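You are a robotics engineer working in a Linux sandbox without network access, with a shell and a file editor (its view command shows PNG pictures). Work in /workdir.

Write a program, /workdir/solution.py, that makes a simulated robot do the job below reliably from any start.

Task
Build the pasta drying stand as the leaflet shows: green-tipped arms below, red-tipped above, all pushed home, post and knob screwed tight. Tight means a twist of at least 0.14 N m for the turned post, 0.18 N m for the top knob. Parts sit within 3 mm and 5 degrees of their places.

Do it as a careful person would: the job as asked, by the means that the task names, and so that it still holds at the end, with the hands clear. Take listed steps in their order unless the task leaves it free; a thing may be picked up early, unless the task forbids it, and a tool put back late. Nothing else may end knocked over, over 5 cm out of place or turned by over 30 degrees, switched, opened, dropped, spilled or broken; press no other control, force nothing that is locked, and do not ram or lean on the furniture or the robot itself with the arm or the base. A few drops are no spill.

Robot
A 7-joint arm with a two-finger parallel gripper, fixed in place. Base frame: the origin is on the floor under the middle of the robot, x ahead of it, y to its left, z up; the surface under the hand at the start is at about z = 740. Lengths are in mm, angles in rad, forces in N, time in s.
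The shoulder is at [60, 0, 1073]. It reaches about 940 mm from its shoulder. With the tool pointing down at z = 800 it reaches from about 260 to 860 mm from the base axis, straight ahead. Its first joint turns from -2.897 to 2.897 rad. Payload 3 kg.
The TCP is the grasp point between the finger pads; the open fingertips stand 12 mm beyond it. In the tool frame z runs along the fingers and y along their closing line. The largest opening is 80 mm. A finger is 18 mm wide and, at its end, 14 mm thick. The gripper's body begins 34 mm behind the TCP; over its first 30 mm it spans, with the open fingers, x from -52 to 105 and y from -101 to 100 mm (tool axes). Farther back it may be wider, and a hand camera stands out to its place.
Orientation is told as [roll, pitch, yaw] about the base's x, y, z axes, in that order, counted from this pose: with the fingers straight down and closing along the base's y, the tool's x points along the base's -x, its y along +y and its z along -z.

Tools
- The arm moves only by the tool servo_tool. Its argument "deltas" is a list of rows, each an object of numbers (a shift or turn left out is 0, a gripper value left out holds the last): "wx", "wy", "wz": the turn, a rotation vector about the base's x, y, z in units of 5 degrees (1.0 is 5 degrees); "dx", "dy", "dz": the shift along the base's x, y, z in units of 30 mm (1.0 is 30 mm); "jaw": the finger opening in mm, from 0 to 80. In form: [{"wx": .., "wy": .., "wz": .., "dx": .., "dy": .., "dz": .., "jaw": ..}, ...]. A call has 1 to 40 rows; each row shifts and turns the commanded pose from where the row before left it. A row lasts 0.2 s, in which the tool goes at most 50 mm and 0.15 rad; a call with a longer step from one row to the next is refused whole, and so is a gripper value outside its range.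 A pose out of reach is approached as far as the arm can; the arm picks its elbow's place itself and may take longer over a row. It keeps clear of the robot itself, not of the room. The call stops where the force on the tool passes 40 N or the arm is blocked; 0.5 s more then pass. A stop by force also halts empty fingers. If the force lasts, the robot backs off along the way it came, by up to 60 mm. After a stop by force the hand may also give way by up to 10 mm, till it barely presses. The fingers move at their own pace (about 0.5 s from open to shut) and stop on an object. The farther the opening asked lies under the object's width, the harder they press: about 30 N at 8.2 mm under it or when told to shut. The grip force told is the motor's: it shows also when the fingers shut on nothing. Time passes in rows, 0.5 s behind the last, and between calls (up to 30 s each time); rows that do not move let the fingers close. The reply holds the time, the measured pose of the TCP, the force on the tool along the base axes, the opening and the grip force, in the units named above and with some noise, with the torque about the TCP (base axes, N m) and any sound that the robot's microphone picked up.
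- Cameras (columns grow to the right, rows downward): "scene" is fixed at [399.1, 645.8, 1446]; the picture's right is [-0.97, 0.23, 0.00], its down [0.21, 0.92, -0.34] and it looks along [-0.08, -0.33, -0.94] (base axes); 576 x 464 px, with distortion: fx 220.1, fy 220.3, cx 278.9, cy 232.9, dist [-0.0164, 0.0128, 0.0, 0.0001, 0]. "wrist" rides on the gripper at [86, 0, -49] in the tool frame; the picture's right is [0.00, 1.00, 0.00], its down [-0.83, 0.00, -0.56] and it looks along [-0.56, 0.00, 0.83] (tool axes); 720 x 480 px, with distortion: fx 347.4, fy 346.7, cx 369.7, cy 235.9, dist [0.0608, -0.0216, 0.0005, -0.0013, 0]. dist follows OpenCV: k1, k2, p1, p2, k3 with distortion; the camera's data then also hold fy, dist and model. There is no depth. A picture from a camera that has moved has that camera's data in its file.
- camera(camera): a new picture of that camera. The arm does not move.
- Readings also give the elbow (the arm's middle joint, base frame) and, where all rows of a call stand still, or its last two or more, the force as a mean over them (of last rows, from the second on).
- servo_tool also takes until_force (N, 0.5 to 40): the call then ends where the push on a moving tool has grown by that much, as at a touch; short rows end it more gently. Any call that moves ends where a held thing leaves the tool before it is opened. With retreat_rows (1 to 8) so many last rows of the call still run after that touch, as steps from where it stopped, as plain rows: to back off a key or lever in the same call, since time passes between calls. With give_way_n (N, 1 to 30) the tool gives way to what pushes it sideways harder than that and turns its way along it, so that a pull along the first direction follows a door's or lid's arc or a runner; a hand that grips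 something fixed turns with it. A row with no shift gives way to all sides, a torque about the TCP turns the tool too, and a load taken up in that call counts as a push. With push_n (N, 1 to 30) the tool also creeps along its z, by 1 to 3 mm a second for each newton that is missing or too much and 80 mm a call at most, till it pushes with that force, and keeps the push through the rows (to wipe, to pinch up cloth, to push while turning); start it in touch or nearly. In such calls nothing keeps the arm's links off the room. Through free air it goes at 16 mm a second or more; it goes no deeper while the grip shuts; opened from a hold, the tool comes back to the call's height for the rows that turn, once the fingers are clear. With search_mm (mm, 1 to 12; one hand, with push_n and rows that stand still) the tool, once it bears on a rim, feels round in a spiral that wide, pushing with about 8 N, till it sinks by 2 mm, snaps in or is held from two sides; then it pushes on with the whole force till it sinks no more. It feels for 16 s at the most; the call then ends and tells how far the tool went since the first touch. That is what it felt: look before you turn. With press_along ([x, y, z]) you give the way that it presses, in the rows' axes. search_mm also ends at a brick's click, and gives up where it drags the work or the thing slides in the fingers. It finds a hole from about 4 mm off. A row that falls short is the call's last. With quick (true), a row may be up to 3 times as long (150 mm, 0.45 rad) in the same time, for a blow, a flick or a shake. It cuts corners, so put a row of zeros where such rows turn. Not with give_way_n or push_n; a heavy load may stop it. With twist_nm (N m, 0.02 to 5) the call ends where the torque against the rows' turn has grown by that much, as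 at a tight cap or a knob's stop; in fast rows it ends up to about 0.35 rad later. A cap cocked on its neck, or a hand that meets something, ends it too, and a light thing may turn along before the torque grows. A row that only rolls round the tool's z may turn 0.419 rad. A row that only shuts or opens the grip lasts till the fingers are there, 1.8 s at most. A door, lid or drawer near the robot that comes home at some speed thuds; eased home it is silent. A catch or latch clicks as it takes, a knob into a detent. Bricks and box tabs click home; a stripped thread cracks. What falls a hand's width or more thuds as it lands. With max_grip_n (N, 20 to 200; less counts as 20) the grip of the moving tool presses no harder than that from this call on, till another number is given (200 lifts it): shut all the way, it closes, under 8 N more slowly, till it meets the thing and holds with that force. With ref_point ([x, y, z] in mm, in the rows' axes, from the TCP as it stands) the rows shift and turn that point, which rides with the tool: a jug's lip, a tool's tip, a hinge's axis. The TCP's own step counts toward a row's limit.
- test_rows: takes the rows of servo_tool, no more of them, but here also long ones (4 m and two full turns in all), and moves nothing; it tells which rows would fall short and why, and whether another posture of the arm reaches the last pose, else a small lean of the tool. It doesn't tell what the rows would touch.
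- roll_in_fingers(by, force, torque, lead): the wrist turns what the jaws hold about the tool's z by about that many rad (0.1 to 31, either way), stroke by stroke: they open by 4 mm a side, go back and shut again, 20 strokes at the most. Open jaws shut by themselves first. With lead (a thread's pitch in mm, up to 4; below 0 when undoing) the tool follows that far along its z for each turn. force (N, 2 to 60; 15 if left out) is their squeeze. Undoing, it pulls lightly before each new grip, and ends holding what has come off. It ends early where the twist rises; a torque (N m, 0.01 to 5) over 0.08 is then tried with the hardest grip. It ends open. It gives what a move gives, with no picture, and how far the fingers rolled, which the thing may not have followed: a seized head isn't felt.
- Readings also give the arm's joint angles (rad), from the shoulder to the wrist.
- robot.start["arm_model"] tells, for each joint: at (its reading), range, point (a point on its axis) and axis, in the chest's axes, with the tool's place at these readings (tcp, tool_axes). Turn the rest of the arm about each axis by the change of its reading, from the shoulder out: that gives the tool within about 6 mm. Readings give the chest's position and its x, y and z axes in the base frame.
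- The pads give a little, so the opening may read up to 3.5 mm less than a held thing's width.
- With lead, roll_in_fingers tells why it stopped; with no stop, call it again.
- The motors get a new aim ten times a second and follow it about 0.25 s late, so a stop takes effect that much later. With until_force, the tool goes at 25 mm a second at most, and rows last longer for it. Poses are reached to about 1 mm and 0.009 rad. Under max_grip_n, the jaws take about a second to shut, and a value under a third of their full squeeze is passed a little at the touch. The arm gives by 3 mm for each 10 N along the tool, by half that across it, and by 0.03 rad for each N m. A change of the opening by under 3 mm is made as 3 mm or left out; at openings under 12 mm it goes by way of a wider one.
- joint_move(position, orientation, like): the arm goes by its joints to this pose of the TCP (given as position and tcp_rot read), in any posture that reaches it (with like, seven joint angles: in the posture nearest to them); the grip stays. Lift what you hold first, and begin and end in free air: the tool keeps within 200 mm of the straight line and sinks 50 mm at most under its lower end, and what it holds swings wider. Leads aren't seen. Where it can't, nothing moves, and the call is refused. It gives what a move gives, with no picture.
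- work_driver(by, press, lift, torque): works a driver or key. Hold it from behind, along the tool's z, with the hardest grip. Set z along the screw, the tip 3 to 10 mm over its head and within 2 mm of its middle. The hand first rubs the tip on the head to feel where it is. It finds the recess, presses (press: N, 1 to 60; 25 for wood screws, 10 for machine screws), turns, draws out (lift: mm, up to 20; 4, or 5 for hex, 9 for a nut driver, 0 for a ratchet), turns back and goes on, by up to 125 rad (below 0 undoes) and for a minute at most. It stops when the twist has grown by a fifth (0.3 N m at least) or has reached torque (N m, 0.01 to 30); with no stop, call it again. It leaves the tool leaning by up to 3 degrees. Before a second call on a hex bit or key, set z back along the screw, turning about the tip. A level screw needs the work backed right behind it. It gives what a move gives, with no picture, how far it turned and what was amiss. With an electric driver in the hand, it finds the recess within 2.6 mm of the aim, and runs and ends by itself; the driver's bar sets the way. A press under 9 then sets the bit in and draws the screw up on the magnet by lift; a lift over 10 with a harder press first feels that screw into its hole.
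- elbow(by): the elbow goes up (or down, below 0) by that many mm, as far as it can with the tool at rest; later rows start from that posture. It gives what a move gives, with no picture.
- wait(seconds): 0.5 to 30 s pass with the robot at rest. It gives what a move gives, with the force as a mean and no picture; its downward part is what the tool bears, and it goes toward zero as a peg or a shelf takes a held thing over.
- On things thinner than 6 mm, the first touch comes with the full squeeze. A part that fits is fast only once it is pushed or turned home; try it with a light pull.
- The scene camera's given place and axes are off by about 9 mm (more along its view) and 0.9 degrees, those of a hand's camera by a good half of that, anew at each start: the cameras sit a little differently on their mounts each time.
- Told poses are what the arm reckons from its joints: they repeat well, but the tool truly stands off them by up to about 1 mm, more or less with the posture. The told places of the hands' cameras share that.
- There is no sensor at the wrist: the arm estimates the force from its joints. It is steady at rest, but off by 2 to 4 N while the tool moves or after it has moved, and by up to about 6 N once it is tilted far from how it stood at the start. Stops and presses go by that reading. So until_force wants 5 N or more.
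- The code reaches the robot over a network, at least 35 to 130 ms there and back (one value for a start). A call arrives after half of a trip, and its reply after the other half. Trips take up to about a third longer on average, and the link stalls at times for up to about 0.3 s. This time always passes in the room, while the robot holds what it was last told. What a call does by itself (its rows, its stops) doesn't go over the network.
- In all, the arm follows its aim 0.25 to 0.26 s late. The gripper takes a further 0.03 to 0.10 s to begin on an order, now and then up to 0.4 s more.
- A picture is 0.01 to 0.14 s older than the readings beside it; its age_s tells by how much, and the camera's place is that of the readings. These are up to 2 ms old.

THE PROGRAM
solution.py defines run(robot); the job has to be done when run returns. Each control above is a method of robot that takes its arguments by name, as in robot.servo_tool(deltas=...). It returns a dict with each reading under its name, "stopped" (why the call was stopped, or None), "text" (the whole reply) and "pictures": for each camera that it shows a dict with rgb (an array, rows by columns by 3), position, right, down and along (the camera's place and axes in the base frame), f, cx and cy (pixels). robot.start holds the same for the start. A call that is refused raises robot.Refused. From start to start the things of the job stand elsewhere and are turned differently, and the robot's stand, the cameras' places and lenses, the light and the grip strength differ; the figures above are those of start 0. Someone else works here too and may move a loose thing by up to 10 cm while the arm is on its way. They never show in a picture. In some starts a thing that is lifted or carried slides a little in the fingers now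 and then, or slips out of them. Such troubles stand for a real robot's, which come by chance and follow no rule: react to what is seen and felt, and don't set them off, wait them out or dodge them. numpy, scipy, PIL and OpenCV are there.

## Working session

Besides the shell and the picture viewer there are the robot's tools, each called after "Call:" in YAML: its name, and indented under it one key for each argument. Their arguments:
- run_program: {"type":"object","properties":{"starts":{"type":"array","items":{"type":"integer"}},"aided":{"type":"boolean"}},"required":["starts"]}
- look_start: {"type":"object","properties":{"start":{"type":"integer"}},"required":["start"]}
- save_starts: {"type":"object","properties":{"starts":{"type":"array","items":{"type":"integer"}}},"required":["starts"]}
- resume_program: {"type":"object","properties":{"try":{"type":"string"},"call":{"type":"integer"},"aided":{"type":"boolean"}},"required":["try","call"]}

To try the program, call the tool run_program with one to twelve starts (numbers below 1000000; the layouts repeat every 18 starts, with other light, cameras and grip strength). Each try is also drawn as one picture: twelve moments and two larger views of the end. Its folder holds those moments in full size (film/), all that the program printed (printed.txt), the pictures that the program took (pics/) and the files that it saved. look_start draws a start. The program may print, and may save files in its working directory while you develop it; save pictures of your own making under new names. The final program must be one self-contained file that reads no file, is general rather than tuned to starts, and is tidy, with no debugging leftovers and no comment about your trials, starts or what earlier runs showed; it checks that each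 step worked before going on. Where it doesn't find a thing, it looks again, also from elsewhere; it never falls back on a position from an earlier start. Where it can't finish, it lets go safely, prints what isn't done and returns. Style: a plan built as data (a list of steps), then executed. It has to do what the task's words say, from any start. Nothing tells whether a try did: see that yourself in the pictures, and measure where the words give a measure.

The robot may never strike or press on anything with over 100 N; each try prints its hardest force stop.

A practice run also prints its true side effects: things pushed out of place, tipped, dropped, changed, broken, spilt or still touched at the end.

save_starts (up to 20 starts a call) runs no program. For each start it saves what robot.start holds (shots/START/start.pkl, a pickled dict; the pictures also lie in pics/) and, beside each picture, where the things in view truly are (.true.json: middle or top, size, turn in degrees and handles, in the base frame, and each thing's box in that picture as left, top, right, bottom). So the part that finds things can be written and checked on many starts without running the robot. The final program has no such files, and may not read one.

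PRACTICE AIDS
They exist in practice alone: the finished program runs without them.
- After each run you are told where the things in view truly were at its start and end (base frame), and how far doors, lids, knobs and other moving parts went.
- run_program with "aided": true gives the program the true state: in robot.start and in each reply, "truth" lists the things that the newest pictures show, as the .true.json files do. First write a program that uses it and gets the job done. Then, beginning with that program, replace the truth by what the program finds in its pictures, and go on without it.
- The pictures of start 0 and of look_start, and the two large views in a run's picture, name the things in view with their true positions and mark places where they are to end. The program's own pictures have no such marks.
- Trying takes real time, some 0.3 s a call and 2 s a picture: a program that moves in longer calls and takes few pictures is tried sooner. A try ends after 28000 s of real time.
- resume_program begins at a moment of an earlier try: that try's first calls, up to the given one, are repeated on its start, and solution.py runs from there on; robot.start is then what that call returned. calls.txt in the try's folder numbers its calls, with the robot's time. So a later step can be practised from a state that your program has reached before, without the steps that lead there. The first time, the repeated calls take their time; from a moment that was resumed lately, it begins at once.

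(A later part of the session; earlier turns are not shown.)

```bash
cd /workdir && cat src/e_scene.py; cat dev/hooks.py dev/trace.py
```

```text
# --------------------------------------------------------------------------- what is on the table

STOCK = {POST: 1, GREEN: 4, RED: 4, HUB: 1, KNOB: 1}
GOOD_FIT, CLEAR_FIT = 0.4, 0.75     # shares of an outline that lie on edges
NEAREST_LOOK = 320.0                # from the shoulder


class Scene:
    """Knows where the things are, and looks for them with the hand's camera."""

    def __init__(self, hand, eyes):
        self.hand, self.eyes = hand, eyes
        self.table = None
        self.stand = np.eye(4)
        self.built = [Thing(FOOT, SEAT[FOOT])]      # placed in the stand's frame
        self.loose, self.leaflet, self.racks = [], [], {}
        self.sweeps = 0

    @property
    def standing(self):
        return [thing.moved(self.stand) for thing in self.built]

    def fitted(self, part):
        return [thing for thing in self.built if thing.part is part]

    def obstacles(self, *left_out):
        things = self.standing + self.loose + self.leaflet + list(self.racks.values())
        return [thing for thing in things if thing not in left_out and thing.part not in left_out]

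    def outlying(self, spots, farthest):
        """By how much spots on the table are too near or far for the arm, or too near the edge or the leaflet."""
        reach = norm(self.hand.kinematics.outward(spots), axis=1)
        inside = np.array([cv2.pointPolygonTest(self.table, tuple(spot[:2]), True) for spot in spots])
        return [475 - reach, reach - farthest, 100 - inside, 170 - self.leaflet[0].distance(spots)]

    def open_places(self, thing):
        """The thing's pose in the nearest open spot, turned every way."""
        shifts = grid(np.arange(-600, 601, 20), np.arange(-600, 601, 20), [0])
        spots = thing.middle + shifts
        lack = self.outlying(spots, 680) + [290 - norm((spots - origin(self.stand))[:, :2], axis=1)]
        lack += [3 * (thing.part.length / 2 + 30 - other.distance(spots)) for other in self.obstacles(thing)]
        shift = shifts[np.argmin(norm(shifts, axis=1) + 10 * np.maximum(lack, 0).sum(axis=0))]
        return [pose(shift) @ about(thing.middle, Z * turn * DEG) @ thing.place for turn in range(0, 360, 15)]

    def visit(self, options, *left_out):
        """Takes the hand to the first pose of the option that suits the arm best.  Gives that option's index."""
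        hand = self.hand
        index, joints = hand.choose(options, self.obstacles(*left_out))
        hand.travel(joints, self.obstacles())
        return index

    def look_at(self, point, yaw, height, side=0.0):
        """A picture of a point from so high over it; yaw 0 looks away from the robot."""
        outward, options = self.hand.kinematics.outward, []
        for change in (0, -20, 20, -40, 40):
            back = heading(bearing(-outward(point)) + (yaw + change) * DEG)
            place = point + Z * height + back * (0.6 * height - 56) + np.cross(Z, back) * side
            place += unit(outward(place)) * max(NEAREST_LOOK - norm(outward(place)), 0)
            options.append((abs(change) / 10, [frame(place, back, -Z)]))
        self.visit(options)
        return self.eyes.look()

    def sweep(self):
        """Pictures from high up, as far to either side as the table goes; from other places each time."""
        kinematics = self.hand.kinematics
        first = bearing(kinematics.outward(origin(self.stand if self.leaflet else self.hand.place)))
        turn, reach = ((0, 500), (-0.2, 450), (0.15, 540))[self.sweeps % 3]
        self.sweeps += 1

        def look(step):
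            out = heading(first + turn + step * 0.55)
            place = kinematics.shoulder * (1, 1, 0) + out * reach + Z * (TABLE_Z + 440)
            self.visit([(0, [frame(place, -out, -Z - out * 0.25)])])
            return self.eyes.look()

        views = [look(0)]
        for steps, side in (((1, 2, 3), -1), ((-1, -2, -3), 0)):
            view = views[0]
            for step in steps:
                if np.array_split(view.maps["table"], 3, axis=1)[side].mean() < 0.25:
                    break
                view = look(step)
                views.append(view)
        return views

    def chart(self, views, hiders=()):
        return Chart(views, TABLE_Z + 20, self.hand.kinematics.shoulder, 1100, hiders)

    def find(self, views, chart, part, count=1, known=()):
        """The likeliest things of a kind in the views, apart from the known ones."""
        pattern, turns, lies = LOOKS[part]
        results = []
        for place, turn, score in chart.matches(pattern, turns, self.table, count + 3, max(part.width, 20)):
            guesses = [Thing(part, pose([*place, TABLE_Z], Z * turn) @ lie) for lie in lies]
            thing, quality = self.eyes.slide(views, guesses, 25 if part in (LEAFLET, FOOT) else 10, known)
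            results.append((score * quality, thing))
        found = []
        for merit, thing in sorted(results, key=lambda result: -result[0]):
            if merit > 0.15 and all(other.distance(thing.middle) > 3 for other in [*known, *found]):
                found.append(thing)
        return found[:count]

    def missing(self, part):
        """How many parts of a kind are neither in the stand nor known to lie on the table."""
        return STOCK[part] - sum(thing.part is part for thing in self.built + self.loose)

    def survey(self):
        """Finds the stand and, if the hand is empty and does not block the view, the loose parts."""
        views = self.sweep()
        if not self.leaflet:
            self.eyes.set_balance(views)
            chart = self.chart(views)
            self.table = chart.table()
            self.leaflet = self.find(views, chart, LEAFLET)
        feet = self.find(views, self.chart(views, self.leaflet), FOOT)
        if not self.eyes.calibrated and not (feet and self.leaflet):
            raise Setback("the foot or the leaflet is not to be seen")
        if feet:        # arms in the stand may hide it from above
            self.stand = pose(origin(feet[0].place) - origin(self.stand)) @ self.stand
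        if self.eyes.calibrated:
            self.inspect(reach=20)
        else:
            views = self.calibrate(views)
            self.leaflet = [self.eyes.slide(views, self.leaflet, 20)[0]]
        if not self.hand.held:
            self.find_loose(views)

    def find_loose(self, views):
        chart, before, self.loose = self.chart(views, self.leaflet + self.standing), self.loose, []
        for part in filter(self.missing, STOCK):
            found = self.find(views, chart, part, self.missing(part), self.obstacles(RACK))
            self.loose += found
            if len(found) == 4 and part not in self.racks:
                middle = np.mean([thing.middle for thing in found], axis=0) * (1, 1, 0) + Z * TABLE_Z
                self.racks[part] = Thing(RACK, frame(middle, axis(found[0].place), Z))
        if self.sweeps > 1:
            for thing in self.loose:
                if all(thing.offset(old.place) > 8 for old in before):
                    self.examine(thing)

    def examine(self, thing):
        """Looks from three sides at a thing that has been moved or dropped, to tell how it lies."""
        views = [self.look_at(thing.middle, yaw, 300 if thing.part.length > 100 else 220) for yaw in (-70, 0, 70)]
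        hiders = self.obstacles(thing, RACK, LEAFLET)
        flat, flat_quality = self.eyes.slide(views, resting_poses(thing), 15, hiders)
        leaning, leaning_quality = self.eyes.slide(views, resting_poses(flat)[:2] + [flat], 15, hiders, lean=8)
        thing.place = (leaning if leaning_quality > flat_quality + 0.08 else flat).place

    def calibrate(self, far_views):
        """Works out the camera's place on its mount from the foot seen from all round."""
        eyes, centre = self.eyes, apply(self.stand, Z * FOOT_TOP)
        near_views = [self.look_at(centre, *where) for where in
                      ((-100, 130), (-90, 270, 110), (0, 270, -110), (10, 130), (130, 270), (140, 130))]
        views = far_views + near_views
        for reach in (25, 6):
            fit = eyes.fit(views, self.standing, self.stand, (20, 20, 0, 0, 0, 0), reach,
                           mount_spread=(6, 6, 6, 0.8, 0.8, 0.8))
            self.stand = fit.motion @ self.stand
        if fit.quality < 0.7:
            eyes.mount = np.eye(4)
            raise Setback("the camera could not be calibrated on the foot")
        eyes.calibrated = True
        return views

    def stand_motion(self, views, things, reach, spin=0):
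        """How the stand has slid and turned, going by these parts of it."""
        hiders = self.standing[len(things):]
        turns = (0, -15, 15) if spin and reach > 10 else (0,)
        fit = self.eyes.best_fit(views, things, [about(origin(self.stand), Z * turn * DEG) for turn in turns],
                                 self.stand, (reach, reach, 0, 0, 0, spin), reach, hiders)
        if fit.support.get("bright", 0) < 0.85:     # the rim's three edges are easily mixed up
            toward = heading(bearing(origin(views[0].camera) - origin(self.stand)))
            fit = self.eyes.best_fit(views, things, [pose(toward * nudge) @ fit.motion for nudge in (0, -5, 5)],
                                     self.stand, (3, 3, 0, 0, 0, spin), 1.5, hiders)
        if fit.support.get("bright", 0) < GOOD_FIT:
            raise Setback("the foot is not where it was")
        return fit.motion

    def fit_stand(self, views, reach):
        """Corrects the stand's place, and its turn by the hub or, more exactly, by the arms."""
        core = len(SEAT)
        self.stand = self.stand_motion(views, self.standing[:core], reach, 8 if self.fitted(HUB) else 0) @ self.stand
        if self.standing[core:]:
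            fit = self.eyes.fit(views, self.standing[core:], self.stand, (0, 0, 3, 0, 0, 4), 12, self.standing[:core])
            if fit.quality > GOOD_FIT:
                self.stand = self.stand @ pose(turn=Z * bearing(axis(fit.motion, 0)))

    def foot_shift(self, view, limit=6):
        """How far the foot is from where it is thought to be."""
        shift = origin(self.stand_motion([view], self.standing[:1], 10))
        if norm(shift) > limit:
            raise Setback("the foot is not where it was")
        return shift

    def inspect(self, reach=15):
        """Measures the stand from three sides, looking past what is held."""
        side = 110 if self.hand.held else 0
        views = [self.look_at(apply(self.stand, Z * FOOT_TOP), yaw, 310, side) for yaw in (-80, 0, 80)]
        self.fit_stand(views, reach)
        if self.fitted(HUB) and not self.fitted(GREEN):
            if sum(view.hole_evidence(self.fitted(HUB)[0].moved(self.stand)) for view in views) < 0:
                self.stand = self.stand @ pose(turn=Z * np.pi / 4)
        return views

    def confirm_top(self):
        """Makes sure that the last part put on the stand is there.  Gives how far it is over its seat."""
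        views = self.inspect()
        *others, top = self.standing
        fit = self.eyes.fit(views, [top], top.place, (1, 1, 4, 1, 1, 0), 6, others)
        if fit.quality < GOOD_FIT:
            self.built.pop()
            raise Setback(f"the {top.part.name} is not on the stand")
        return origin(inv(self.stand @ SEAT[top.part]) @ fit.motion @ top.place)[2]

    def seen_hold(self, view, least=0.6):
        """Where the camera sees the held part, in the tool's frame; None if it cannot be made out."""
        held = self.hand.held.moved(view.tool)

        def fit(slides, reach):
            starts = [view.tool @ pose((x, 0, z), Y * pitch * DEG) @ inv(view.tool) for x, z, pitch in slides]
            slid, swung = (self.eyes.best_fit([view], [held], starts, view.tool, (6, 0.7, 3, 0, pitch, 0.5), reach)
                           for pitch in (0, 4))
            has_swung = norm(difference(np.eye(4), swung.motion)[1]) > 2 * DEG and swung.share > slid.share - 0.02
            return swung if has_swung else slid

        best = fit([(0, 0, 0)], 10)
        if best.share < CLEAR_FIT:
            far = fit(grid((0, -12, 12, -24), (0, -6, 6, 14), (0, -12, 12)), 6)
            if far.share > best.share + 0.12:
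                best = far
            elif held.part in (HUB, KNOB):      # against a dark ground their fits drift
                best.motion = np.eye(4)
        return inv(view.tool) @ best.motion @ held.place if best.share > least else None

    def check_hold(self, view):
        """Follows a slide or swing of the held part, where it is more than the picture's own error.

        Gives how far the part has slid between the pads."""
        held, seen = self.hand.held, self.seen_hold(view)
        before = held.place
        if seen is not None:
            shift, turn = difference(held.place, seen)
            doubt = 2 if held.part is not HUB else 4
            if abs(turn[1]) > doubt * DEG:
                held.place = pose(shift * (1, 0, 1)) @ about(origin(held.place), Y * turn[1]) @ held.place
            else:
                held.place = pose(shift * (1, 0, 1) * (np.abs(shift) > doubt)) @ held.place
        return norm(origin(held.place @ inv(before)))

    def locate(self, thing):
        """Measures a loose thing from close by.  Gives the motion from where it was thought to be."""
        view = self.eyes.look()
        upright_hub = thing.part is HUB and not thing.lying
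        guesses = [thing.moved(about(thing.middle, Z * turn * DEG)) for turn in ((0, -15, 15) if upright_hub else (0,))]
        seen, quality = self.eyes.slide([view], guesses, 10, self.obstacles(thing, RACK, LEAFLET))
        if quality < GOOD_FIT:
            raise Setback(f"the {thing.part.name} is not where it was")
        motion, thing.place = seen.place @ inv(thing.place), seen.place
        return motion




# ---- dev hooks
import pickle as _pk, time as _tm
np.set_printoptions(precision=2, suppress=True, linewidth=200)
_LOG = open('log.txt', 'w')
def log(*a): __import__('builtins').print(*a, file=_LOG, flush=True)
def truth_things(truth):
    out = []
    for t in truth:
        n = t['name']; c = np.array(t['centre'], float); y = t['yaw'] * DEG
        if 'foot' in n: out.append(Thing(FOOT, pose([c[0], c[1], TABLE_Z])))
        elif 'hub' in n: out.append(Thing(HUB, pose(c - Z * 28, Z * y)))
        elif 'knob' in n: out.append(Thing(KNOB, pose(c - Z * 17)))
        elif 'post' in n: out.append(Thing(POST, frame(c - heading(y) * 106.5, Z, heading(y)) if t['tilt'] > 45 else pose(c - Z * 106.5)))
        elif 'tipped' in n:
            p = GREEN if 'green' in n else RED; u = heading(y + np.pi / 2); out.append(Thing(p, frame(c - u * p.length / 2, Z, u)))
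        elif 'leaflet' in n:
            u = heading(y + np.pi / 2); out.append(Thing(LEAFLET, frame(np.array([c[0], c[1], TABLE_Z]) - u * 96, u, Z * np.cos(LEAFLET_LEAN) + u * np.sin(LEAFLET_LEAN))))
    return out


# ---- dev tracing
import traceback as _tb
_S = dict(truth={}, job=None, n=0, depth=0, views=[])
def _f(v, d=1): return np.round(np.asarray(v, float), d).tolist()
def _t(): return _S['job'].hand.reply['t'] if _S['job'] else 0
class _Robot:
    def __init__(s, r): s._r = r; s.start = r.start; s.Refused = r.Refused
    def __getattr__(s, name):
        fn = getattr(s._r, name)
        def call(**kw):
            _S['n'] += 1
            try: r = fn(**kw)
            except s.Refused as e: log('   REFUSED #%d' % _S['n'], name, e, _f(_S['job'].hand.joints, 2), _f(kw.get('like', 0), 2), _f(kw.get('position', 0), 0)); raise
            if name == 'camera':
                _S['truth'] = r.get('truth', []); _S['pic'] = r['pictures'][kw['camera']]
            else:
                odd = [l for l in r['text'].split('\n') if any(w in l for w in ('sound', 'heard', 'thud', 'click', 'crack'))]
                if name == 'roll_in_fingers' or r['stopped'] or odd:
                    log('     #%d' % _S['n'], name, {k: v for k, v in kw.items() if k not in ('deltas', 'like', 'orientation', 'position')}, 'p', r['position'], 'F', r['wrist_force'], 'T', r['ft_torque'], 'gap', r['finger_gap'],
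                        re.findall(r'rolled: \S+', r['text']), (r['stopped'] or '')[:40], odd)
            return r
        return call
def _near(thing):
    key = {FOOT: 'foot', POST: 'post', HUB: 'hub', KNOB: 'knob', GREEN: 'green', RED: 'red', LEAFLET: 'leaflet'}[thing.part]
    c = [t for t in _S['truth'] if key in t['name']]
    if not c: return None
    return min(c, key=lambda t: norm(np.array(t['centre']) - thing.middle))
def _err(thing):
    t = _near(thing)
    if t is None: return 'unseen'
    e = thing.middle - t['centre']
    if thing.part is FOOT: e[2] += 7
    s = 'err %s' % _f(e)
    if thing.part is HUB: s += ' yaw %.1f' % wrap(bearing(axis(thing.place, 0)) / DEG - t['yaw'], 90)
    elif abs(axis(thing.place)[2]) < .7: s += ' yaw %.1f' % wrap(bearing(axis(thing.place)) / DEG - t['yaw'] - (90 if thing.part in HOLES else 0), 180 if thing.part in HOLES else 360)
    return s + ' tilt %.1f/%s' % (np.degrees(np.arccos(np.clip(axis(thing.place)[2], -1, 1))), t['tilt'])
def _wrap(cls, name, after):
    fn = getattr(cls, name)
    def w(self, *a, **k):
        try: r = fn(self, *a, **k)
        except Setback:
            if 'fit' in _S and name != 'survey': log('   x', name, '#%d' % _S['n'], _q())
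            raise
        try: after(self, r, *a)
        except Exception: log(_tb.format_exc())
        return r
    setattr(cls, name, w)
def _after_look(self, v):
    _S['views'].append(dict(pic=_S['pic'], tool=v.tool, gap=self.hand.gap, n=_S['n'], truth=_S['truth'], mount=self.mount, balance=self.balance,
        held=self.hand.held and (self.hand.held.part.name, self.hand.held.place), stand=_S['job'].scene.stand, built=[(t.part.name, t.place) for t in _S['job'].scene.built]))
    if _S['truth']: _S.setdefault('all', {}).update({(t['name'], tuple(t['centre'])): t for t in _S['truth']})
def _after_fit(self, fit, *a): _S['fit'] = fit
def _q(): return {k[:2]: round(float(v), 2) for k, v in _S['fit'].support.items()}
def _after_survey(self, r):
    keep = _S['truth']; _S['truth'] = list(_S.pop('all', {}).values())
    log('   survey:', '; '.join(t.part.name[:4] + ' ' + _err(t).split(' tilt')[0][4:] for t in self.standing[:1] + self.loose), 'leaflet', _f(origin(self.leaflet[0].place), 0), _f(bearing(axis(self.leaflet[0].place, 0)) / DEG, 0), 'true', (_near(self.leaflet[0]) or {}).get('centre'))
    _S['truth'] = keep
_wrap(Eyes, 'look', _after_look); _wrap(Eyes, 'fit', _after_fit); _wrap(Eyes, 'best_fit', _after_fit); _wrap(Scene, 'survey', _after_survey)
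_wrap(Scene, 'sweep', lambda s, v: log('   sweep', [(round(bearing(s.hand.kinematics.outward(origin(w.tool))) / DEG), round(float(w.maps['table'].mean()), 2)) for w in v]))
_wrap(Scene, 'calibrate', lambda s, v, *a: log('   calib', _q(), _f(origin(s.eyes.mount)), _f(difference(np.eye(4), s.eyes.mount)[1] / DEG), 'bal', _f(s.eyes.balance, 2)))
_wrap(Scene, 'fit_stand', lambda s, f, v, *a: log('   stand', len(v), _q(), _f(origin(s.stand)[:2]), _err(s.standing[min(len(s.built) - 1, 2)])))
_wrap(Scene, 'locate', lambda s, m, t: log('   locate #%d' % _S['n'], t.part.name[:5], _q(), 'moved', _f(t.middle - apply(inv(m), t.middle)), _err(t)))
_wrap(Job, 'gauge', lambda s, r, a: log('   gauge #%d' % _S['n'], _q(), 'gap %.1f' % r[1], _err(r[0]), 'true gap', _true_gap(r[0]), 'z', (_near(r[0]) or {'centre': [0] * 3})['centre'][2], _twists()))
_wrap(Job, 'arm_gap', lambda s, r, a: log('   arm_gap %.1f' % r))
_wrap(Scene, 'confirm_top', lambda s, v, *a: log('   top', s.built[-1].part.name, _q(), 'over seat %.1f' % v, _err(s.standing[-1])))
_wrap(Scene, 'inspect', lambda s, v, *a: log('   inspect', [round(float(w.hole_evidence(s.standing[2])), 1) for w in v] if len(s.built) > 2 else '', _twists()))
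_wrap(Scene, 'foot_shift', lambda s, d, v, *a: log('   foot #%d' % _S['n'], _q(), 'shift', _f(d[:2]), _err(s.standing[0].moved(pose(d))), 'F', _f(s.hand.force)))
_wrap(Scene, 'seen_hold', lambda s, d, v, *a: log('   hold #%d' % _S['n'], _q(), 'none') if d is None else log('   hold #%d' % _S['n'], _q(), 'end', _f(origin(s.hand.held.place)), 'seen', _f(origin(d)), 'pitch %.1f' % (difference(s.hand.held.place, d)[1][1] / DEG), _err(Thing(s.hand.held.part, v.tool @ d)), 'gap', s.hand.gap, s.hand.reply['finger_force']))
_wrap(Scene, 'examine', lambda s, r, t: log('   examine #%d' % _S['n'], t.part.name[:5], _q(), _f(t.middle), _err(t)))
_wrap(Hand, 'release', lambda s, r, o: o - s.gap > 1.05 and log('   short open #%d' % _S['n'], o, s.gap))
_wrap(Job, 'wring', lambda s, r, *a: log('   twist #%d %.2f' % (_S['n'], r)))
_wrap(Job, 'hover', lambda s, r, *a: log('   hover #%d' % _S['n'], r[0].part.name[:5], _f(origin(inv(r[1].tool) @ r[0].place)), 'lean', _f(axis(r[1].tool), 2), 'open', r[1].opening, 'cost %.0f' % r[1].cost))
_wrap(Job, 'lay_down', lambda s, r: log('   laid #%d' % _S['n'], _f(s.scene.loose[-1].middle)))
def _twists():
    y = {t['name'][-4:]: t['yaw'] for t in _S['truth']}
    return 'foot %s post-foot %.0f knob-post %.0f hub %s' % (y.get('foot'), wrap(y.get('post', 0) - y.get('foot', 0), 360), wrap(y.get('knob', 0) - y.get('post', 0), 360), y.get(' hub'))
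def _true_gap(thing):
    t, h = _near(thing), [t for t in _S['truth'] if 'hub' in t['name']]
    return round(norm((np.array(t['centre']) - h[0]['centre'])[:2]) - thing.part.length / 2 - 8, 1) if t and h else None
import glob as _glob
_PARTS = {p.name: p for p in (FOOT, POST, HUB, KNOB, GREEN, RED, LEAFLET, RACK)}
def _state(job):
    s = job.scene; L = lambda ts: [(t.part.name, t.place) for t in ts]
    return dict(mount=job.eyes.mount, seat=job.eyes.seat, balance=job.eyes.balance, aim=job.hand.aim, stand=s.stand, table=s.table, sweeps=s.sweeps, built=L(s.built), loose=L(s.loose), leaflet=L(s.leaflet), racks=[(k.name, t.place) for k, t in s.racks.items()])
def _restore(job, d):
    s = job.scene; L = lambda ts: [Thing(_PARTS[n], p) for n, p in ts]
    job.eyes.mount, job.eyes.seat, job.eyes.balance, job.hand.aim, s.stand, s.table, s.sweeps = (d[k] for k in ('mount', 'seat', 'balance', 'aim', 'stand', 'table', 'sweeps'))
    job.eyes.calibrated = True; s.built, s.loose, s.leaflet, s.racks = L(d['built']), L(d['loose']), L(d['leaflet']), {_PARTS[n]: Thing(RACK, p) for n, p in d['racks']}
_carry = carry_out
def carry_out(job, step, troubles):
    _S['job'] = job; t0 = _tm.process_time(); log('==', step.name, '#%d' % _S['n'], 't', _t())
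    _S.setdefault('states', {})[step.name] = (_S['n'], _state(job)); _pk.dump(_S['states'], open('states.pkl', 'wb'))
    if globals().get('RESUME') and not _S.get('resumed'):
        _restore(job, _pk.load(open(_glob.glob('/workdir/runs/%s/states.pkl' % RESUME[0])[0], 'rb'))[RESUME[1]][1]); _S['resumed'] = True
    if globals().get('STOP_AT') == step.name: return False
    return _carry(job, step, troubles)
def print(*a):
    log('!!', '#%d' % _S['n'], *a); __import__('builtins').print(*a)
_run = run
def run(robot):
    if globals().get('RESUME'):
        model = _pk.load(open(_glob.glob('/workdir/runs/%s/model.pkl' % RESUME[0])[0], 'rb'))
        robot.start = dict(robot.wait(seconds=0.5), arm_model=model, pictures=robot.camera(camera='wrist')['pictures'])
        _S['n'] = _pk.load(open(_glob.glob('/workdir/runs/%s/states.pkl' % RESUME[0])[0], 'rb'))[RESUME[1]][0] + 2
        del PLAN[:[s.name for s in PLAN].index(RESUME[1])]
    _pk.dump(robot.start['arm_model'], open('model.pkl', 'wb'))
    try: _run(_Robot(robot))
    except Exception: log(_tb.format_exc()); raise
    finally:
        log('end', _t(), 'cpu %.0f' % _tm.process_time())
        for v in _S['views']: v['pic'] = dict(v['pic'], rgb=cv2.imencode('.png', v['pic']['rgb'])[1])
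        _pk.dump(_S['views'], open('views.pkl', 'wb'))
```

```bash
cd /workdir && grep -c "missed its hole" runs/0{39,40,41}_*/log.txt | grep -v ':0'; for r in 039_start110 041_start206; do echo $r; grep -n -B4 "missed its hole" runs/$r/log.txt | grep -E "hold|missed" | cut -c1-200; done | head -60
```

```text
runs/039_start110/log.txt:4
runs/041_start203/log.txt:1
runs/041_start206/log.txt:1
039_start110
134-   hold #460 {'re': 0.83, 'wo': 0.6} end [-81.8, 0.0, 0.0] seen [-82.7, -0.3, 0.7] pitch 0.0 err [-0.8, 0.4, -0.7] yaw -0.5 tilt 89.9/89 gap 10.8 45.3
137:!! #463 Setback in 'push red-tipped arm 2 home': the arm missed its hole
155-   hold #515 {'re': 0.86, 'wo': 0.58} end [-82.3, 0.0, -0.3] seen [-82.8, 0.3, 1.3] pitch -0.0 err [-0.4, 1.1, -0.4] yaw 0.5 tilt 90.2/90 gap 10.8 44.9
158:!! #518 Setback in 'push red-tipped arm 3 home': the arm missed its hole
176-   hold #572 {'re': 0.82, 'wo': 0.9} end [-82.1, 0.0, 0.4] seen [-83.0, -0.0, 2.3] pitch -0.0 err [-1.2, 1.2, 0.3] yaw -0.1 tilt 89.8/89 gap 10.6 44.6
179:!! #575 Setback in 'push red-tipped arm 4 home': the arm missed its hole
186-   hold #596 {'re': 0.82, 'wo': 0.94} end [-82.1, 0.0, 0.4] seen [-82.3, 0.1, 2.6] pitch -0.0 err [-0.4, 1.1, -0.8] yaw 0.3 tilt 90.0/90 gap 10.6 44.7
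189:!! #599 Setback in 'push red-tipped arm 4 home': the arm missed its hole
041_start206
263-   hold #891 {'re': 0.9, 'wo': 0.85} end [-81.9, 0.0, 6.7] seen [-81.9, -0.3, 8.2] pitch 0.0 err [-0.8, 0.7, -0.6] yaw -0.9 tilt 89.7/89 gap 10.9 37.4
266:!! #894 Setback in 'push red-tipped arm 3 home': the arm missed its hole
```

```bash
cd /workdir && grep -h "arm_gap [0-9]" runs/0{39,40,41}_*/log.txt | awk '{printf "%d\n",$2}' | sort -n | uniq -c; cat src/c_vision.py
```

```text
      2 8
     33 9
     56 10
     45 11
      6 12
      1 13
      1 15
# ----------------------------------------------------------------------------------------- vision

def ramp(values, zero, one):
    return np.clip((values - zero) / (one - zero), 0, 1)


def sample(image, pixels):
    """The image at a two-dimensional array of (column, row) places."""
    return cv2.remap(image, pixels.astype(np.float32), None, cv2.INTER_LINEAR, borderMode=cv2.BORDER_REPLICATE)


def materials(rgb):
    """For each material, how much each pixel looks like it."""
    smooth = cv2.GaussianBlur(rgb, (0, 0), 0.8)
    red, green, blue = np.log(smooth + 8).transpose(2, 0, 1)
    tint, hue = np.hypot(red - green, green - blue), np.degrees(np.arctan2(green - blue, red - green))
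    table = ramp(blue - red, 0.05, 0.16) * ramp(green - red, -0.05, 0.02)
    level = np.median(smooth[..., 1][table > 0.5]) if table.mean() > 0.02 else np.median(smooth[..., 1])
    light = smooth[..., 1] / level
    pale = 0.5 * ramp(light, 0.2, 0.5) + 0.5 * ramp(light, 1.0, 1.5)
    maps = {"table": table,
            "white": ramp(tint, 0.15, 0.07) * pale,
            "paper": ramp(tint, 0.26, 0.16) * ramp(blue - red, 0.16, 0.05) * pale,
            "wood": ramp(tint, 0.18, 0.3) * ramp(hue + 6 * ramp(light, 0.3, 0.9), 50, 56) * ramp(hue, 95, 80),
            "red": ramp(tint, 0.4, 0.65) * ramp(np.abs(hue), 27, 18),
            "green": ramp(tint, 0.25, 0.45) * ramp(np.abs(hue - 132), 35, 22)}
    brown = ramp(red - blue, 0.02, 0.14) * ramp(light, 1.1, 0.7)
    plain = (1 - maps["wood"]) * (1 - maps["red"] * ramp(light, 0.1, 0.2)) * (1 - maps["green"])
    maps["dark"] = np.maximum(brown, ramp(light, 0.2, 0.1)) * plain
    maps["steel"] = 1 - table
    maps["bright"] = 0.4 * maps["white"] + 0.8 * np.log(np.maximum(light, 0.8))
    return {name: values.astype(np.float32) for name, values in maps.items()}


def camera_place(picture):
    return frame(picture["position"], picture["right"], picture["along"])


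class View:
    """One picture of the hand's camera."""

    def __init__(self, picture, eyes, tool, hand_things):
        self.eyes, self.tool, self.hand_things = eyes, tool, hand_things
        self.told = camera_place(picture)
        self.focal = np.array([picture["f"], picture.get("fy", picture["f"])])
        self.centre = np.array([picture["cx"], picture["cy"]])
        self.distortion = picture.get("dist", np.zeros(5))
        self.rgb = picture["rgb"].astype(np.float32)
        self.maps = materials(self.rgb * eyes.balance)

    @property
    def camera(self):
        return self.told @ self.eyes.mount

    def pixels(self, local):
        """Where points, given in the camera's frame, show; far outside for those out of view."""
        flat = local[..., :2] / np.maximum(local[..., 2:], 1e-3)
        flat = flat / np.maximum(norm(flat, axis=-1, keepdims=True) / 1.6, 1)
        (x, y), square = np.moveaxis(flat, -1, 0), (flat ** 2).sum(axis=-1)
        k1, k2, p1, p2, k3 = self.distortion
        scale = 1 + square * (k1 + square * (k2 + square * k3)) + 2 * p1 * y + 2 * p2 * x
        return np.stack([x * scale + p2 * square, y * scale + p1 * square], axis=-1) * self.focal + self.centre

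    def project(self, points):
        return self.pixels(apply(inv(self.camera), points))

    def shows(self, pixels, border=0):
        return ((pixels >= border) & (pixels <= np.array(self.rgb.shape[1::-1]) - 1 - border)).all(axis=-1)

    def cover(self, things):
        """The pixels that the things hide."""
        mask = np.zeros(self.rgb.shape[:2], np.uint8)
        for thing in things:
            for piece in thing.part.pieces:
                hull = cv2.convexHull(self.project(apply(thing.place, piece.points)).astype(np.int32))
                cv2.fillConvexPoly(mask, hull, 1)
        return cv2.dilate(mask, np.ones((7, 7))).astype(np.float32)

    def outline(self, thing, piece, bodies):
        """Points on the piece's outline that nothing hides, and the outward normals in the picture."""
        camera = self.camera
        local = apply(inv(camera) @ thing.place, piece.points)
        local = local[local[:, 2] > 5]
        if len(local) < 4:
            return np.zeros((0, 3)), np.zeros((0, 2))
        flat = local[:, :2] / local[:, 2:]
        loop = cv2.convexHull(flat.astype(np.float32), returnPoints=False).ravel()
        loop = np.r_[loop, loop[0]]
        arc = np.r_[0, np.cumsum(norm(np.diff(flat[loop], axis=0), axis=1))] * self.focal[0]
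        steps = np.arange(1, arc[-1] - 1, max(3, arc[-1] / 300))
        rays = np.column_stack([flat, 1 / local[:, 2]])[loop]
        here, ahead = (np.column_stack([np.interp(s, arc, values) for values in rays.T]) for s in (steps, steps + 0.5))
        here, ahead = (np.column_stack([r[:, :2], np.ones(len(r))]) / r[:, 2:] for r in (here, ahead))
        keep = self.shows(self.pixels(here), 5)
        points, tangents = apply(camera, here[keep]), self.pixels(ahead[keep]) - self.pixels(here[keep])
        keep = np.ones(len(points), bool)
        for other, body in bodies:
            if body is not piece or other is not thing:
                back = inv(other.place)
                entry = body.entry(apply(back, origin(camera)), apply(back, points))
                keep &= entry > (1e6 if body.material in (piece.material, "finger") else 0.995)
        return points[keep], unit(tangents[keep])[:, ::-1] * (1, -1)

    def hole_evidence(self, hub):
        """Above 0 where the hub's low and high holes are as its pose says, below where they are swapped."""
        tone = np.log(cv2.GaussianBlur(self.rgb, (0, 0), 0.8).sum(axis=2) + 20)
        spot = np.vstack([np.c_[np.zeros(12), ring(radius, 12)] for radius in (1.5, 3.5, 5.5, 7.5)])
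        evidence = 0.0
        for face in range(8):
            side = hub.place @ pose(turn=Z * face * np.pi / 4) @ pose(X * HUB_FLAT)
            facing = axis(side, 0) @ unit(origin(self.camera) - apply(side, Z * 26))
            pixels = np.array([self.project(apply(side, spot + Z * height)) for height in HOLE_HEIGHTS])
            if facing > 0.15 and self.shows(pixels).all():
                low, high = sample(tone, pixels).std(axis=1) + 0.01
                evidence += facing * np.log(low / high) * (-1) ** face
        return evidence

    def pin_evidence(self, post):
        """How much the place of the post's pin shows the streaks of polished steel."""
        side = unit(np.cross(axis(post.place), post.middle - origin(self.camera)))
        spine = apply(post.place, np.outer(np.arange(POST_WOOD + 12, POST_LENGTH - 10, 4), Z))
        pixels = self.project(spine[:, None] + np.outer(np.arange(-4, 5), side))
        other = np.max([sample(self.maps[name], pixels) for name in ("table", "wood", "dark")], axis=0)
        contrast = sample(np.log(self.rgb.sum(axis=2) + 20), pixels).std(axis=1)
        return np.median(contrast) * (1 - other).mean() * self.shows(pixels).all()

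    def edges(self, points, normals, material, reach):
        """How far along each normal the material ends, in pixels, and how clear that edge is.

        With a reach (mm) the edge is sought that far by colour; without, close by and exactly."""
        local = apply(inv(self.camera), points)
        spans = np.clip(max(reach, 0.7) * self.focal[0] / local[:, 2], 2.5, 60)[:, None]
        ticks = np.arange(-np.ceil(spans.max()) - 4, np.ceil(spans.max()) + 4.1, 0.5)
        places = self.pixels(local)[:, None] + ticks[:, None] * normals[:, None]
        likeness = cv2.blur(sample(self.maps[material], places), (5, 1))
        drop = likeness[:, :-12] - likeness[:, 12:]
        colours = cv2.GaussianBlur(sample(self.rgb, places), (5, 1), 1.0)
        slope = norm(colours[:, 7:-5] - colours[:, 5:-7], axis=2)
        ticks, rows = ticks[6:-6], np.arange(len(points))
        if material == "steel":
            drop = np.maximum(drop, 0.3)
        cue = slope if reach == 0 else drop * (1 + ramp(slope, 0, 40))
        nearness = (np.abs(ticks) <= spans) * (1 - 0.4 * (ticks / spans) ** 2)
        best = np.argmax(cue * nearness, axis=1).clip(1, len(ticks) - 2)
        before, peak, after = (cue[rows, best + k] for k in (-1, 0, 1))
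        bend = np.maximum(2 * (2 * peak - before - after), 1e-6)
        offsets = ticks[best] + 0.5 * np.clip((after - before) / bend, -0.5, 0.5)
        clarity = ramp(drop[rows, best], 0.05, 0.3) * ramp(slope[rows, best], 2, 10)
        return offsets, clarity * self.shows(places[rows, best + 6], 3)


@dataclass
class Fit:
    motion: np.ndarray      # takes the things from where they were thought to be to where they are
    support: dict           # by material: the share of the outline that lies on an edge
    share: float = 0.0      # the same for the whole outline

    @property
    def quality(self):
        return np.mean(list(self.support.values())) if self.support else 0.0


class Eyes:
    """Finds and measures things with the hand's camera, whose mount it also calibrates."""

    def __init__(self, robot, hand):
        self.robot, self.hand = robot, hand
        self.seat = inv(hand.place) @ camera_place(robot.start["pictures"]["wrist"])    # as told, on the tool
        self.mount = np.eye(4)      # from the told place to the true one
        self.balance = np.ones(3, np.float32)
        self.calibrated = False

    def look(self):
        hand = self.hand
        picture = self.robot.camera(camera="wrist")["pictures"]["wrist"]
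        tool = camera_place(picture) @ inv(self.seat)
        things = [Thing(fingers(hand.gap), tool)] + ([hand.held.moved(tool)] if hand.held else [])
        return View(picture, self, tool, things)

    def set_balance(self, views):
        """Takes the camera's colour cast out of these and all later views, going by the table's colour."""
        table = np.vstack([view.rgb[view.maps["table"] > 0.5] for view in views])
        if len(table):
            balance = TABLE_COLOUR / np.median(table, axis=0)
            self.balance = (balance / balance.mean()).astype(np.float32)
            for view in views:
                view.maps = materials(view.rgb * self.balance)

    def fit(self, views, things, basis, spread, reach=10.0, hiders=(), mount_spread=(0,) * 6):
        """Moves the things as one body till their outlines lie on the edges in the views.

        The spreads are the expected shifts and turns of the things, along the axes of basis, and
        of the camera on its mount; reach is how far the edges may be from where they are expected."""
        spread = np.r_[spread, mount_spread] * np.tile(np.repeat([1, DEG], 3), 2)
        state, mount = np.zeros(12), self.mount
        for share in (1, 1, 0.6, 0.35, 0.2, 0.1, 0, 0, 0):
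            motion = basis @ pose(*(state * spread)[:6].reshape(2, 3)) @ inv(basis)
            rows, offsets, clarity, kinds = self.measure(views, [thing.moved(motion) for thing in things],
                                                         motion @ basis, reach * share, hiders)
            if len(offsets) < 12:
                self.mount = mount
                return Fit(np.eye(4), {})
            rows, change = rows * spread, np.zeros(12)
            weight = clarity * min(1, 150 * len(views) / len(offsets))
            for width in (8, 4, 2, 1) if share else (2, 1, 1):
                misses = (offsets - rows @ change) / (width * (0.6 + reach * share / 5))
                weighted = rows.T * (weight / (1 + misses ** 2) ** 2)
                change = np.linalg.solve(weighted @ rows + np.eye(12), weighted @ offsets - state)
            state += change
            self.mount = mount @ pose(*(state * spread)[6:].reshape(2, 3))
        on_edge = clarity * ramp(np.abs(offsets - rows @ change), 2.0, 1.0)
        support = {kind: on_edge[kinds == kind].mean() for kind in set(kinds.tolist()) if (kinds == kind).sum() > 7}
        return Fit(basis @ pose(*(state * spread)[:6].reshape(2, 3)) @ inv(basis), support, on_edge.mean())

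    def best_fit(self, views, things, starts, basis, spread, reach, hiders=()):
        """The best of the fits that begin with each of the starts, which are motions of the things."""
        fits = [self.fit(views, [thing.moved(start) for thing in things], basis, spread, reach, hiders)
                for start in starts]
        return max((Fit(fit.motion @ start, fit.support, fit.share) for fit, start in zip(fits, starts)),
                   key=lambda fit: fit.share)

    def slide(self, views, guesses, reach, hiders=(), lean=0):
        """Slides each guess over the table to its edges.  Gives the one that fits best, and how well.

        With a lean (degrees) it may also rise and tilt, as where it rests on something else."""
        results = []
        for guess in guesses:
            spin = 0 if guess.part in (FOOT, KNOB) and not guess.lying else 10
            fit = self.fit(views, [guess], pose(guess.middle), (reach, reach, lean, lean, lean, spin), reach, hiders)
            results.append((guess.moved(fit.motion), fit.quality))
        thing, quality = max(results, key=lambda result: result[1])
        if thing.part is POST and len(views) > 1:       # its wood looks alike from both ends
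            ways = [thing, Thing(POST, thing.place @ pose(Z * POST_WOOD, X * np.pi))]
            thing = max(ways, key=lambda way: sum(view.pin_evidence(way) for view in views))
        return thing, quality

    @staticmethod
    def measure(views, things, basis, reach, hiders):
        """For each outline point: how it moves with the things and the mount, and where its edge is."""
        found = [(np.zeros((0, 12)), [], [], [])]
        parts = [thing.part for thing in things]
        for view in views:
            around = things + list(hiders) + [thing for thing in view.hand_things if thing.part not in parts]
            bodies = [(thing, piece) for thing in around for piece in thing.part.pieces]
            for thing, piece in bodies[:sum(len(part.pieces) for part in parts)]:
                points, normals = view.outline(thing, piece, bodies) if piece.material else ([], [])
                if len(points):
                    local = apply(inv(view.camera), points)
                    moves = [(view.pixels(local + step / 100) - view.pixels(local)) * 100 for step in np.eye(3)]
                    pull = np.column_stack([(move * normals).sum(axis=1) for move in moves])
                    turned_pull = pull @ view.camera[:3, :3].T @ basis[:3, :3]
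                    rows = np.hstack([turned_pull, np.cross(apply(inv(basis), points), turned_pull),
                                      -pull, -np.cross(local, pull)])
                    offsets, clarity = view.edges(points, normals, piece.material, reach)
                    scale = np.minimum(local[:, 2] / 130, 1)        # close by, a pixel is finer than the model
                    found.append((rows * scale[:, None], offsets * scale, clarity, [piece.material] * len(points)))
        return [np.concatenate(column) for column in zip(*found)]


def ring(radius, count=16):
    return np.array([heading(a)[:2] * radius for a in np.arange(count) * 2 * np.pi / count])


def strip(first, last, *sides):
    return grid(np.linspace(first, last, 2 + int(abs(last - first) / 12)), sides)


class Chart:
    """The views joined into a map of the materials in a level plane."""

    CELL = 2.5

    def __init__(self, views, height, centre, radius, hiders=()):
        self.corner = centre[:2] - radius
        ticks = np.arange(0, 2 * radius, self.CELL)
        points = np.stack(np.broadcast_arrays(self.corner[0] + ticks, self.corner[1] + ticks[:, None], height), axis=-1)
        self.maps, total = dict.fromkeys(views[0].maps, 0), 1e-9
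        for view in views:
            pixels = view.project(points)
            steepness = np.abs(unit(points - origin(view.camera))[..., 2])
            hidden = sample(view.cover([*view.hand_things, *hiders]), pixels)
            weight = view.shows(pixels) * (1 - hidden) * steepness ** 12
            self.maps = {name: values + weight * sample(view.maps[name], pixels) for name, values in self.maps.items()}
            total = total + weight
        self.maps = {name: (values / total).astype(np.float32) for name, values in self.maps.items()}

    def table(self):
        """The outline of the table top."""
        mask = cv2.morphologyEx((self.maps["table"] > 0.5).astype(np.uint8), cv2.MORPH_CLOSE, np.ones((5, 5)))
        mask = cv2.morphologyEx(mask, cv2.MORPH_OPEN, np.ones((9, 9)))
        patches = cv2.findContours(mask, cv2.RETR_EXTERNAL, cv2.CHAIN_APPROX_SIMPLE)[0]
        if not patches:
            raise Setback("the table is not in view")
        hull = cv2.convexHull(max(patches, key=cv2.contourArea))
        return (hull * self.CELL + self.corner).astype(np.float32)

    def matches(self, pattern, turns, table, count, apart):
        """The best places and turns for a pattern, a list of (material, present or not, points)."""
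        inside = np.zeros(self.maps["table"].shape, np.uint8)
        cv2.fillConvexPoly(inside, ((table - self.corner) / self.CELL).astype(np.int32), 1)
        seeds = np.argwhere((self.maps[pattern[0][0]] > 0.4) & (inside > 0))[:, ::-1]
        seeds = seeds[::1 + len(seeds) // 6000]
        if not len(seeds):
            return []
        scores = np.ones((len(turns), len(seeds)))
        for index, turn in enumerate(turns):
            for material, present, points in pattern:
                cells = seeds[:, None] + points @ pose(turn=Z * turn)[:2, :2].T / self.CELL
                share = sample(self.maps[material], cells).mean(axis=1)
                scores[index] *= share if present else 1 - share
        best, turn, found = scores.max(axis=0), np.asarray(turns)[scores.argmax(axis=0)], []
        places = seeds * self.CELL + self.corner
        while len(found) < count and best.max() > 0.2:
            index = best.argmax()
            found.append((places[index], turn[index], best[index]))
            best = np.where(norm(places - places[index], axis=1) < apart, 0, best)
        return found


def arm_pattern(part):
    shaft = (-25, 25 - part.length)
    return [(part.pieces[1].material, True, strip(-8, 8, 0)), ("wood", True, strip(*shaft, 0)),
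            ("wood", False, strip(*shaft, -13, 13))]


def on_side(part, height, way=X):
    return frame(Z * height - way * part.length / 2, Z, way)


# For each part: its pattern from above, the turns to try, and the poses it may have in the pattern.
ALL_ROUND = np.arange(0, 360, 4) * DEG
LOOKS = {
    LEAFLET: ([("paper", True, strip(0, 10, *range(-195, 196, 30))),
               ("table", True, strip(-35, -22, *range(-195, 196, 30))),
               ("paper", False, strip(-5, 10, -245, -230)), ("paper", False, strip(-5, 10, 230, 245))],
              ALL_ROUND, [pose(-X * 10, Y * LEAFLET_LEAN)]),
    FOOT: ([("white", True, np.vstack([ring(30), ring(66)])), ("white", False, ring(94))], [0], [pose()]),
    POST: ([("wood", True, strip(-60, 60, -9, 0, 9)), ("wood", False, strip(-60, 60, -28, 28)),
            ("wood", False, grid((-92, 92), (-10, 10)))],
           ALL_ROUND, [frame(Z * 18 - X * POST_WOOD / 2, Z, X)]),
    HUB: ([("dark", True, np.vstack([ring(12), ring(22)])), ("dark", False, ring(50)), ("wood", False, ring(22))],
          [0], [pose(turn=Z * turn * DEG) for turn in (0, 15, 30)]),
    KNOB: ([("wood", True, np.vstack([ring(4), ring(10)])), ("wood", False, ring(26))], [0], [pose()]),
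    **{part: (arm_pattern(part), ALL_ROUND,
              [frame((TIP_LENGTH / 2 - part.length, 0, height), Z, X) for height in (RACK_HEIGHT, 6)])
       for part in (GREEN, RED)}}


def resting_poses(thing):
    """The ways in which a thing may have come to rest where it is."""
    part, spot = thing.part, pose([*thing.middle[:2], TABLE_Z])
    if part in (HUB, KNOB):
        lies = LOOKS[part][2] + [on_side(part, part.width / 2, heading(a)) for a in np.arange(0, 360, 20) * DEG]
    else:
        way = heading(bearing(axis(thing.place)))
        lies = [on_side(part, height, way) for height in ((18,) if part is POST else (RACK_HEIGHT, 6))]
    return [Thing(part, spot @ lie) for lie in lies]
```

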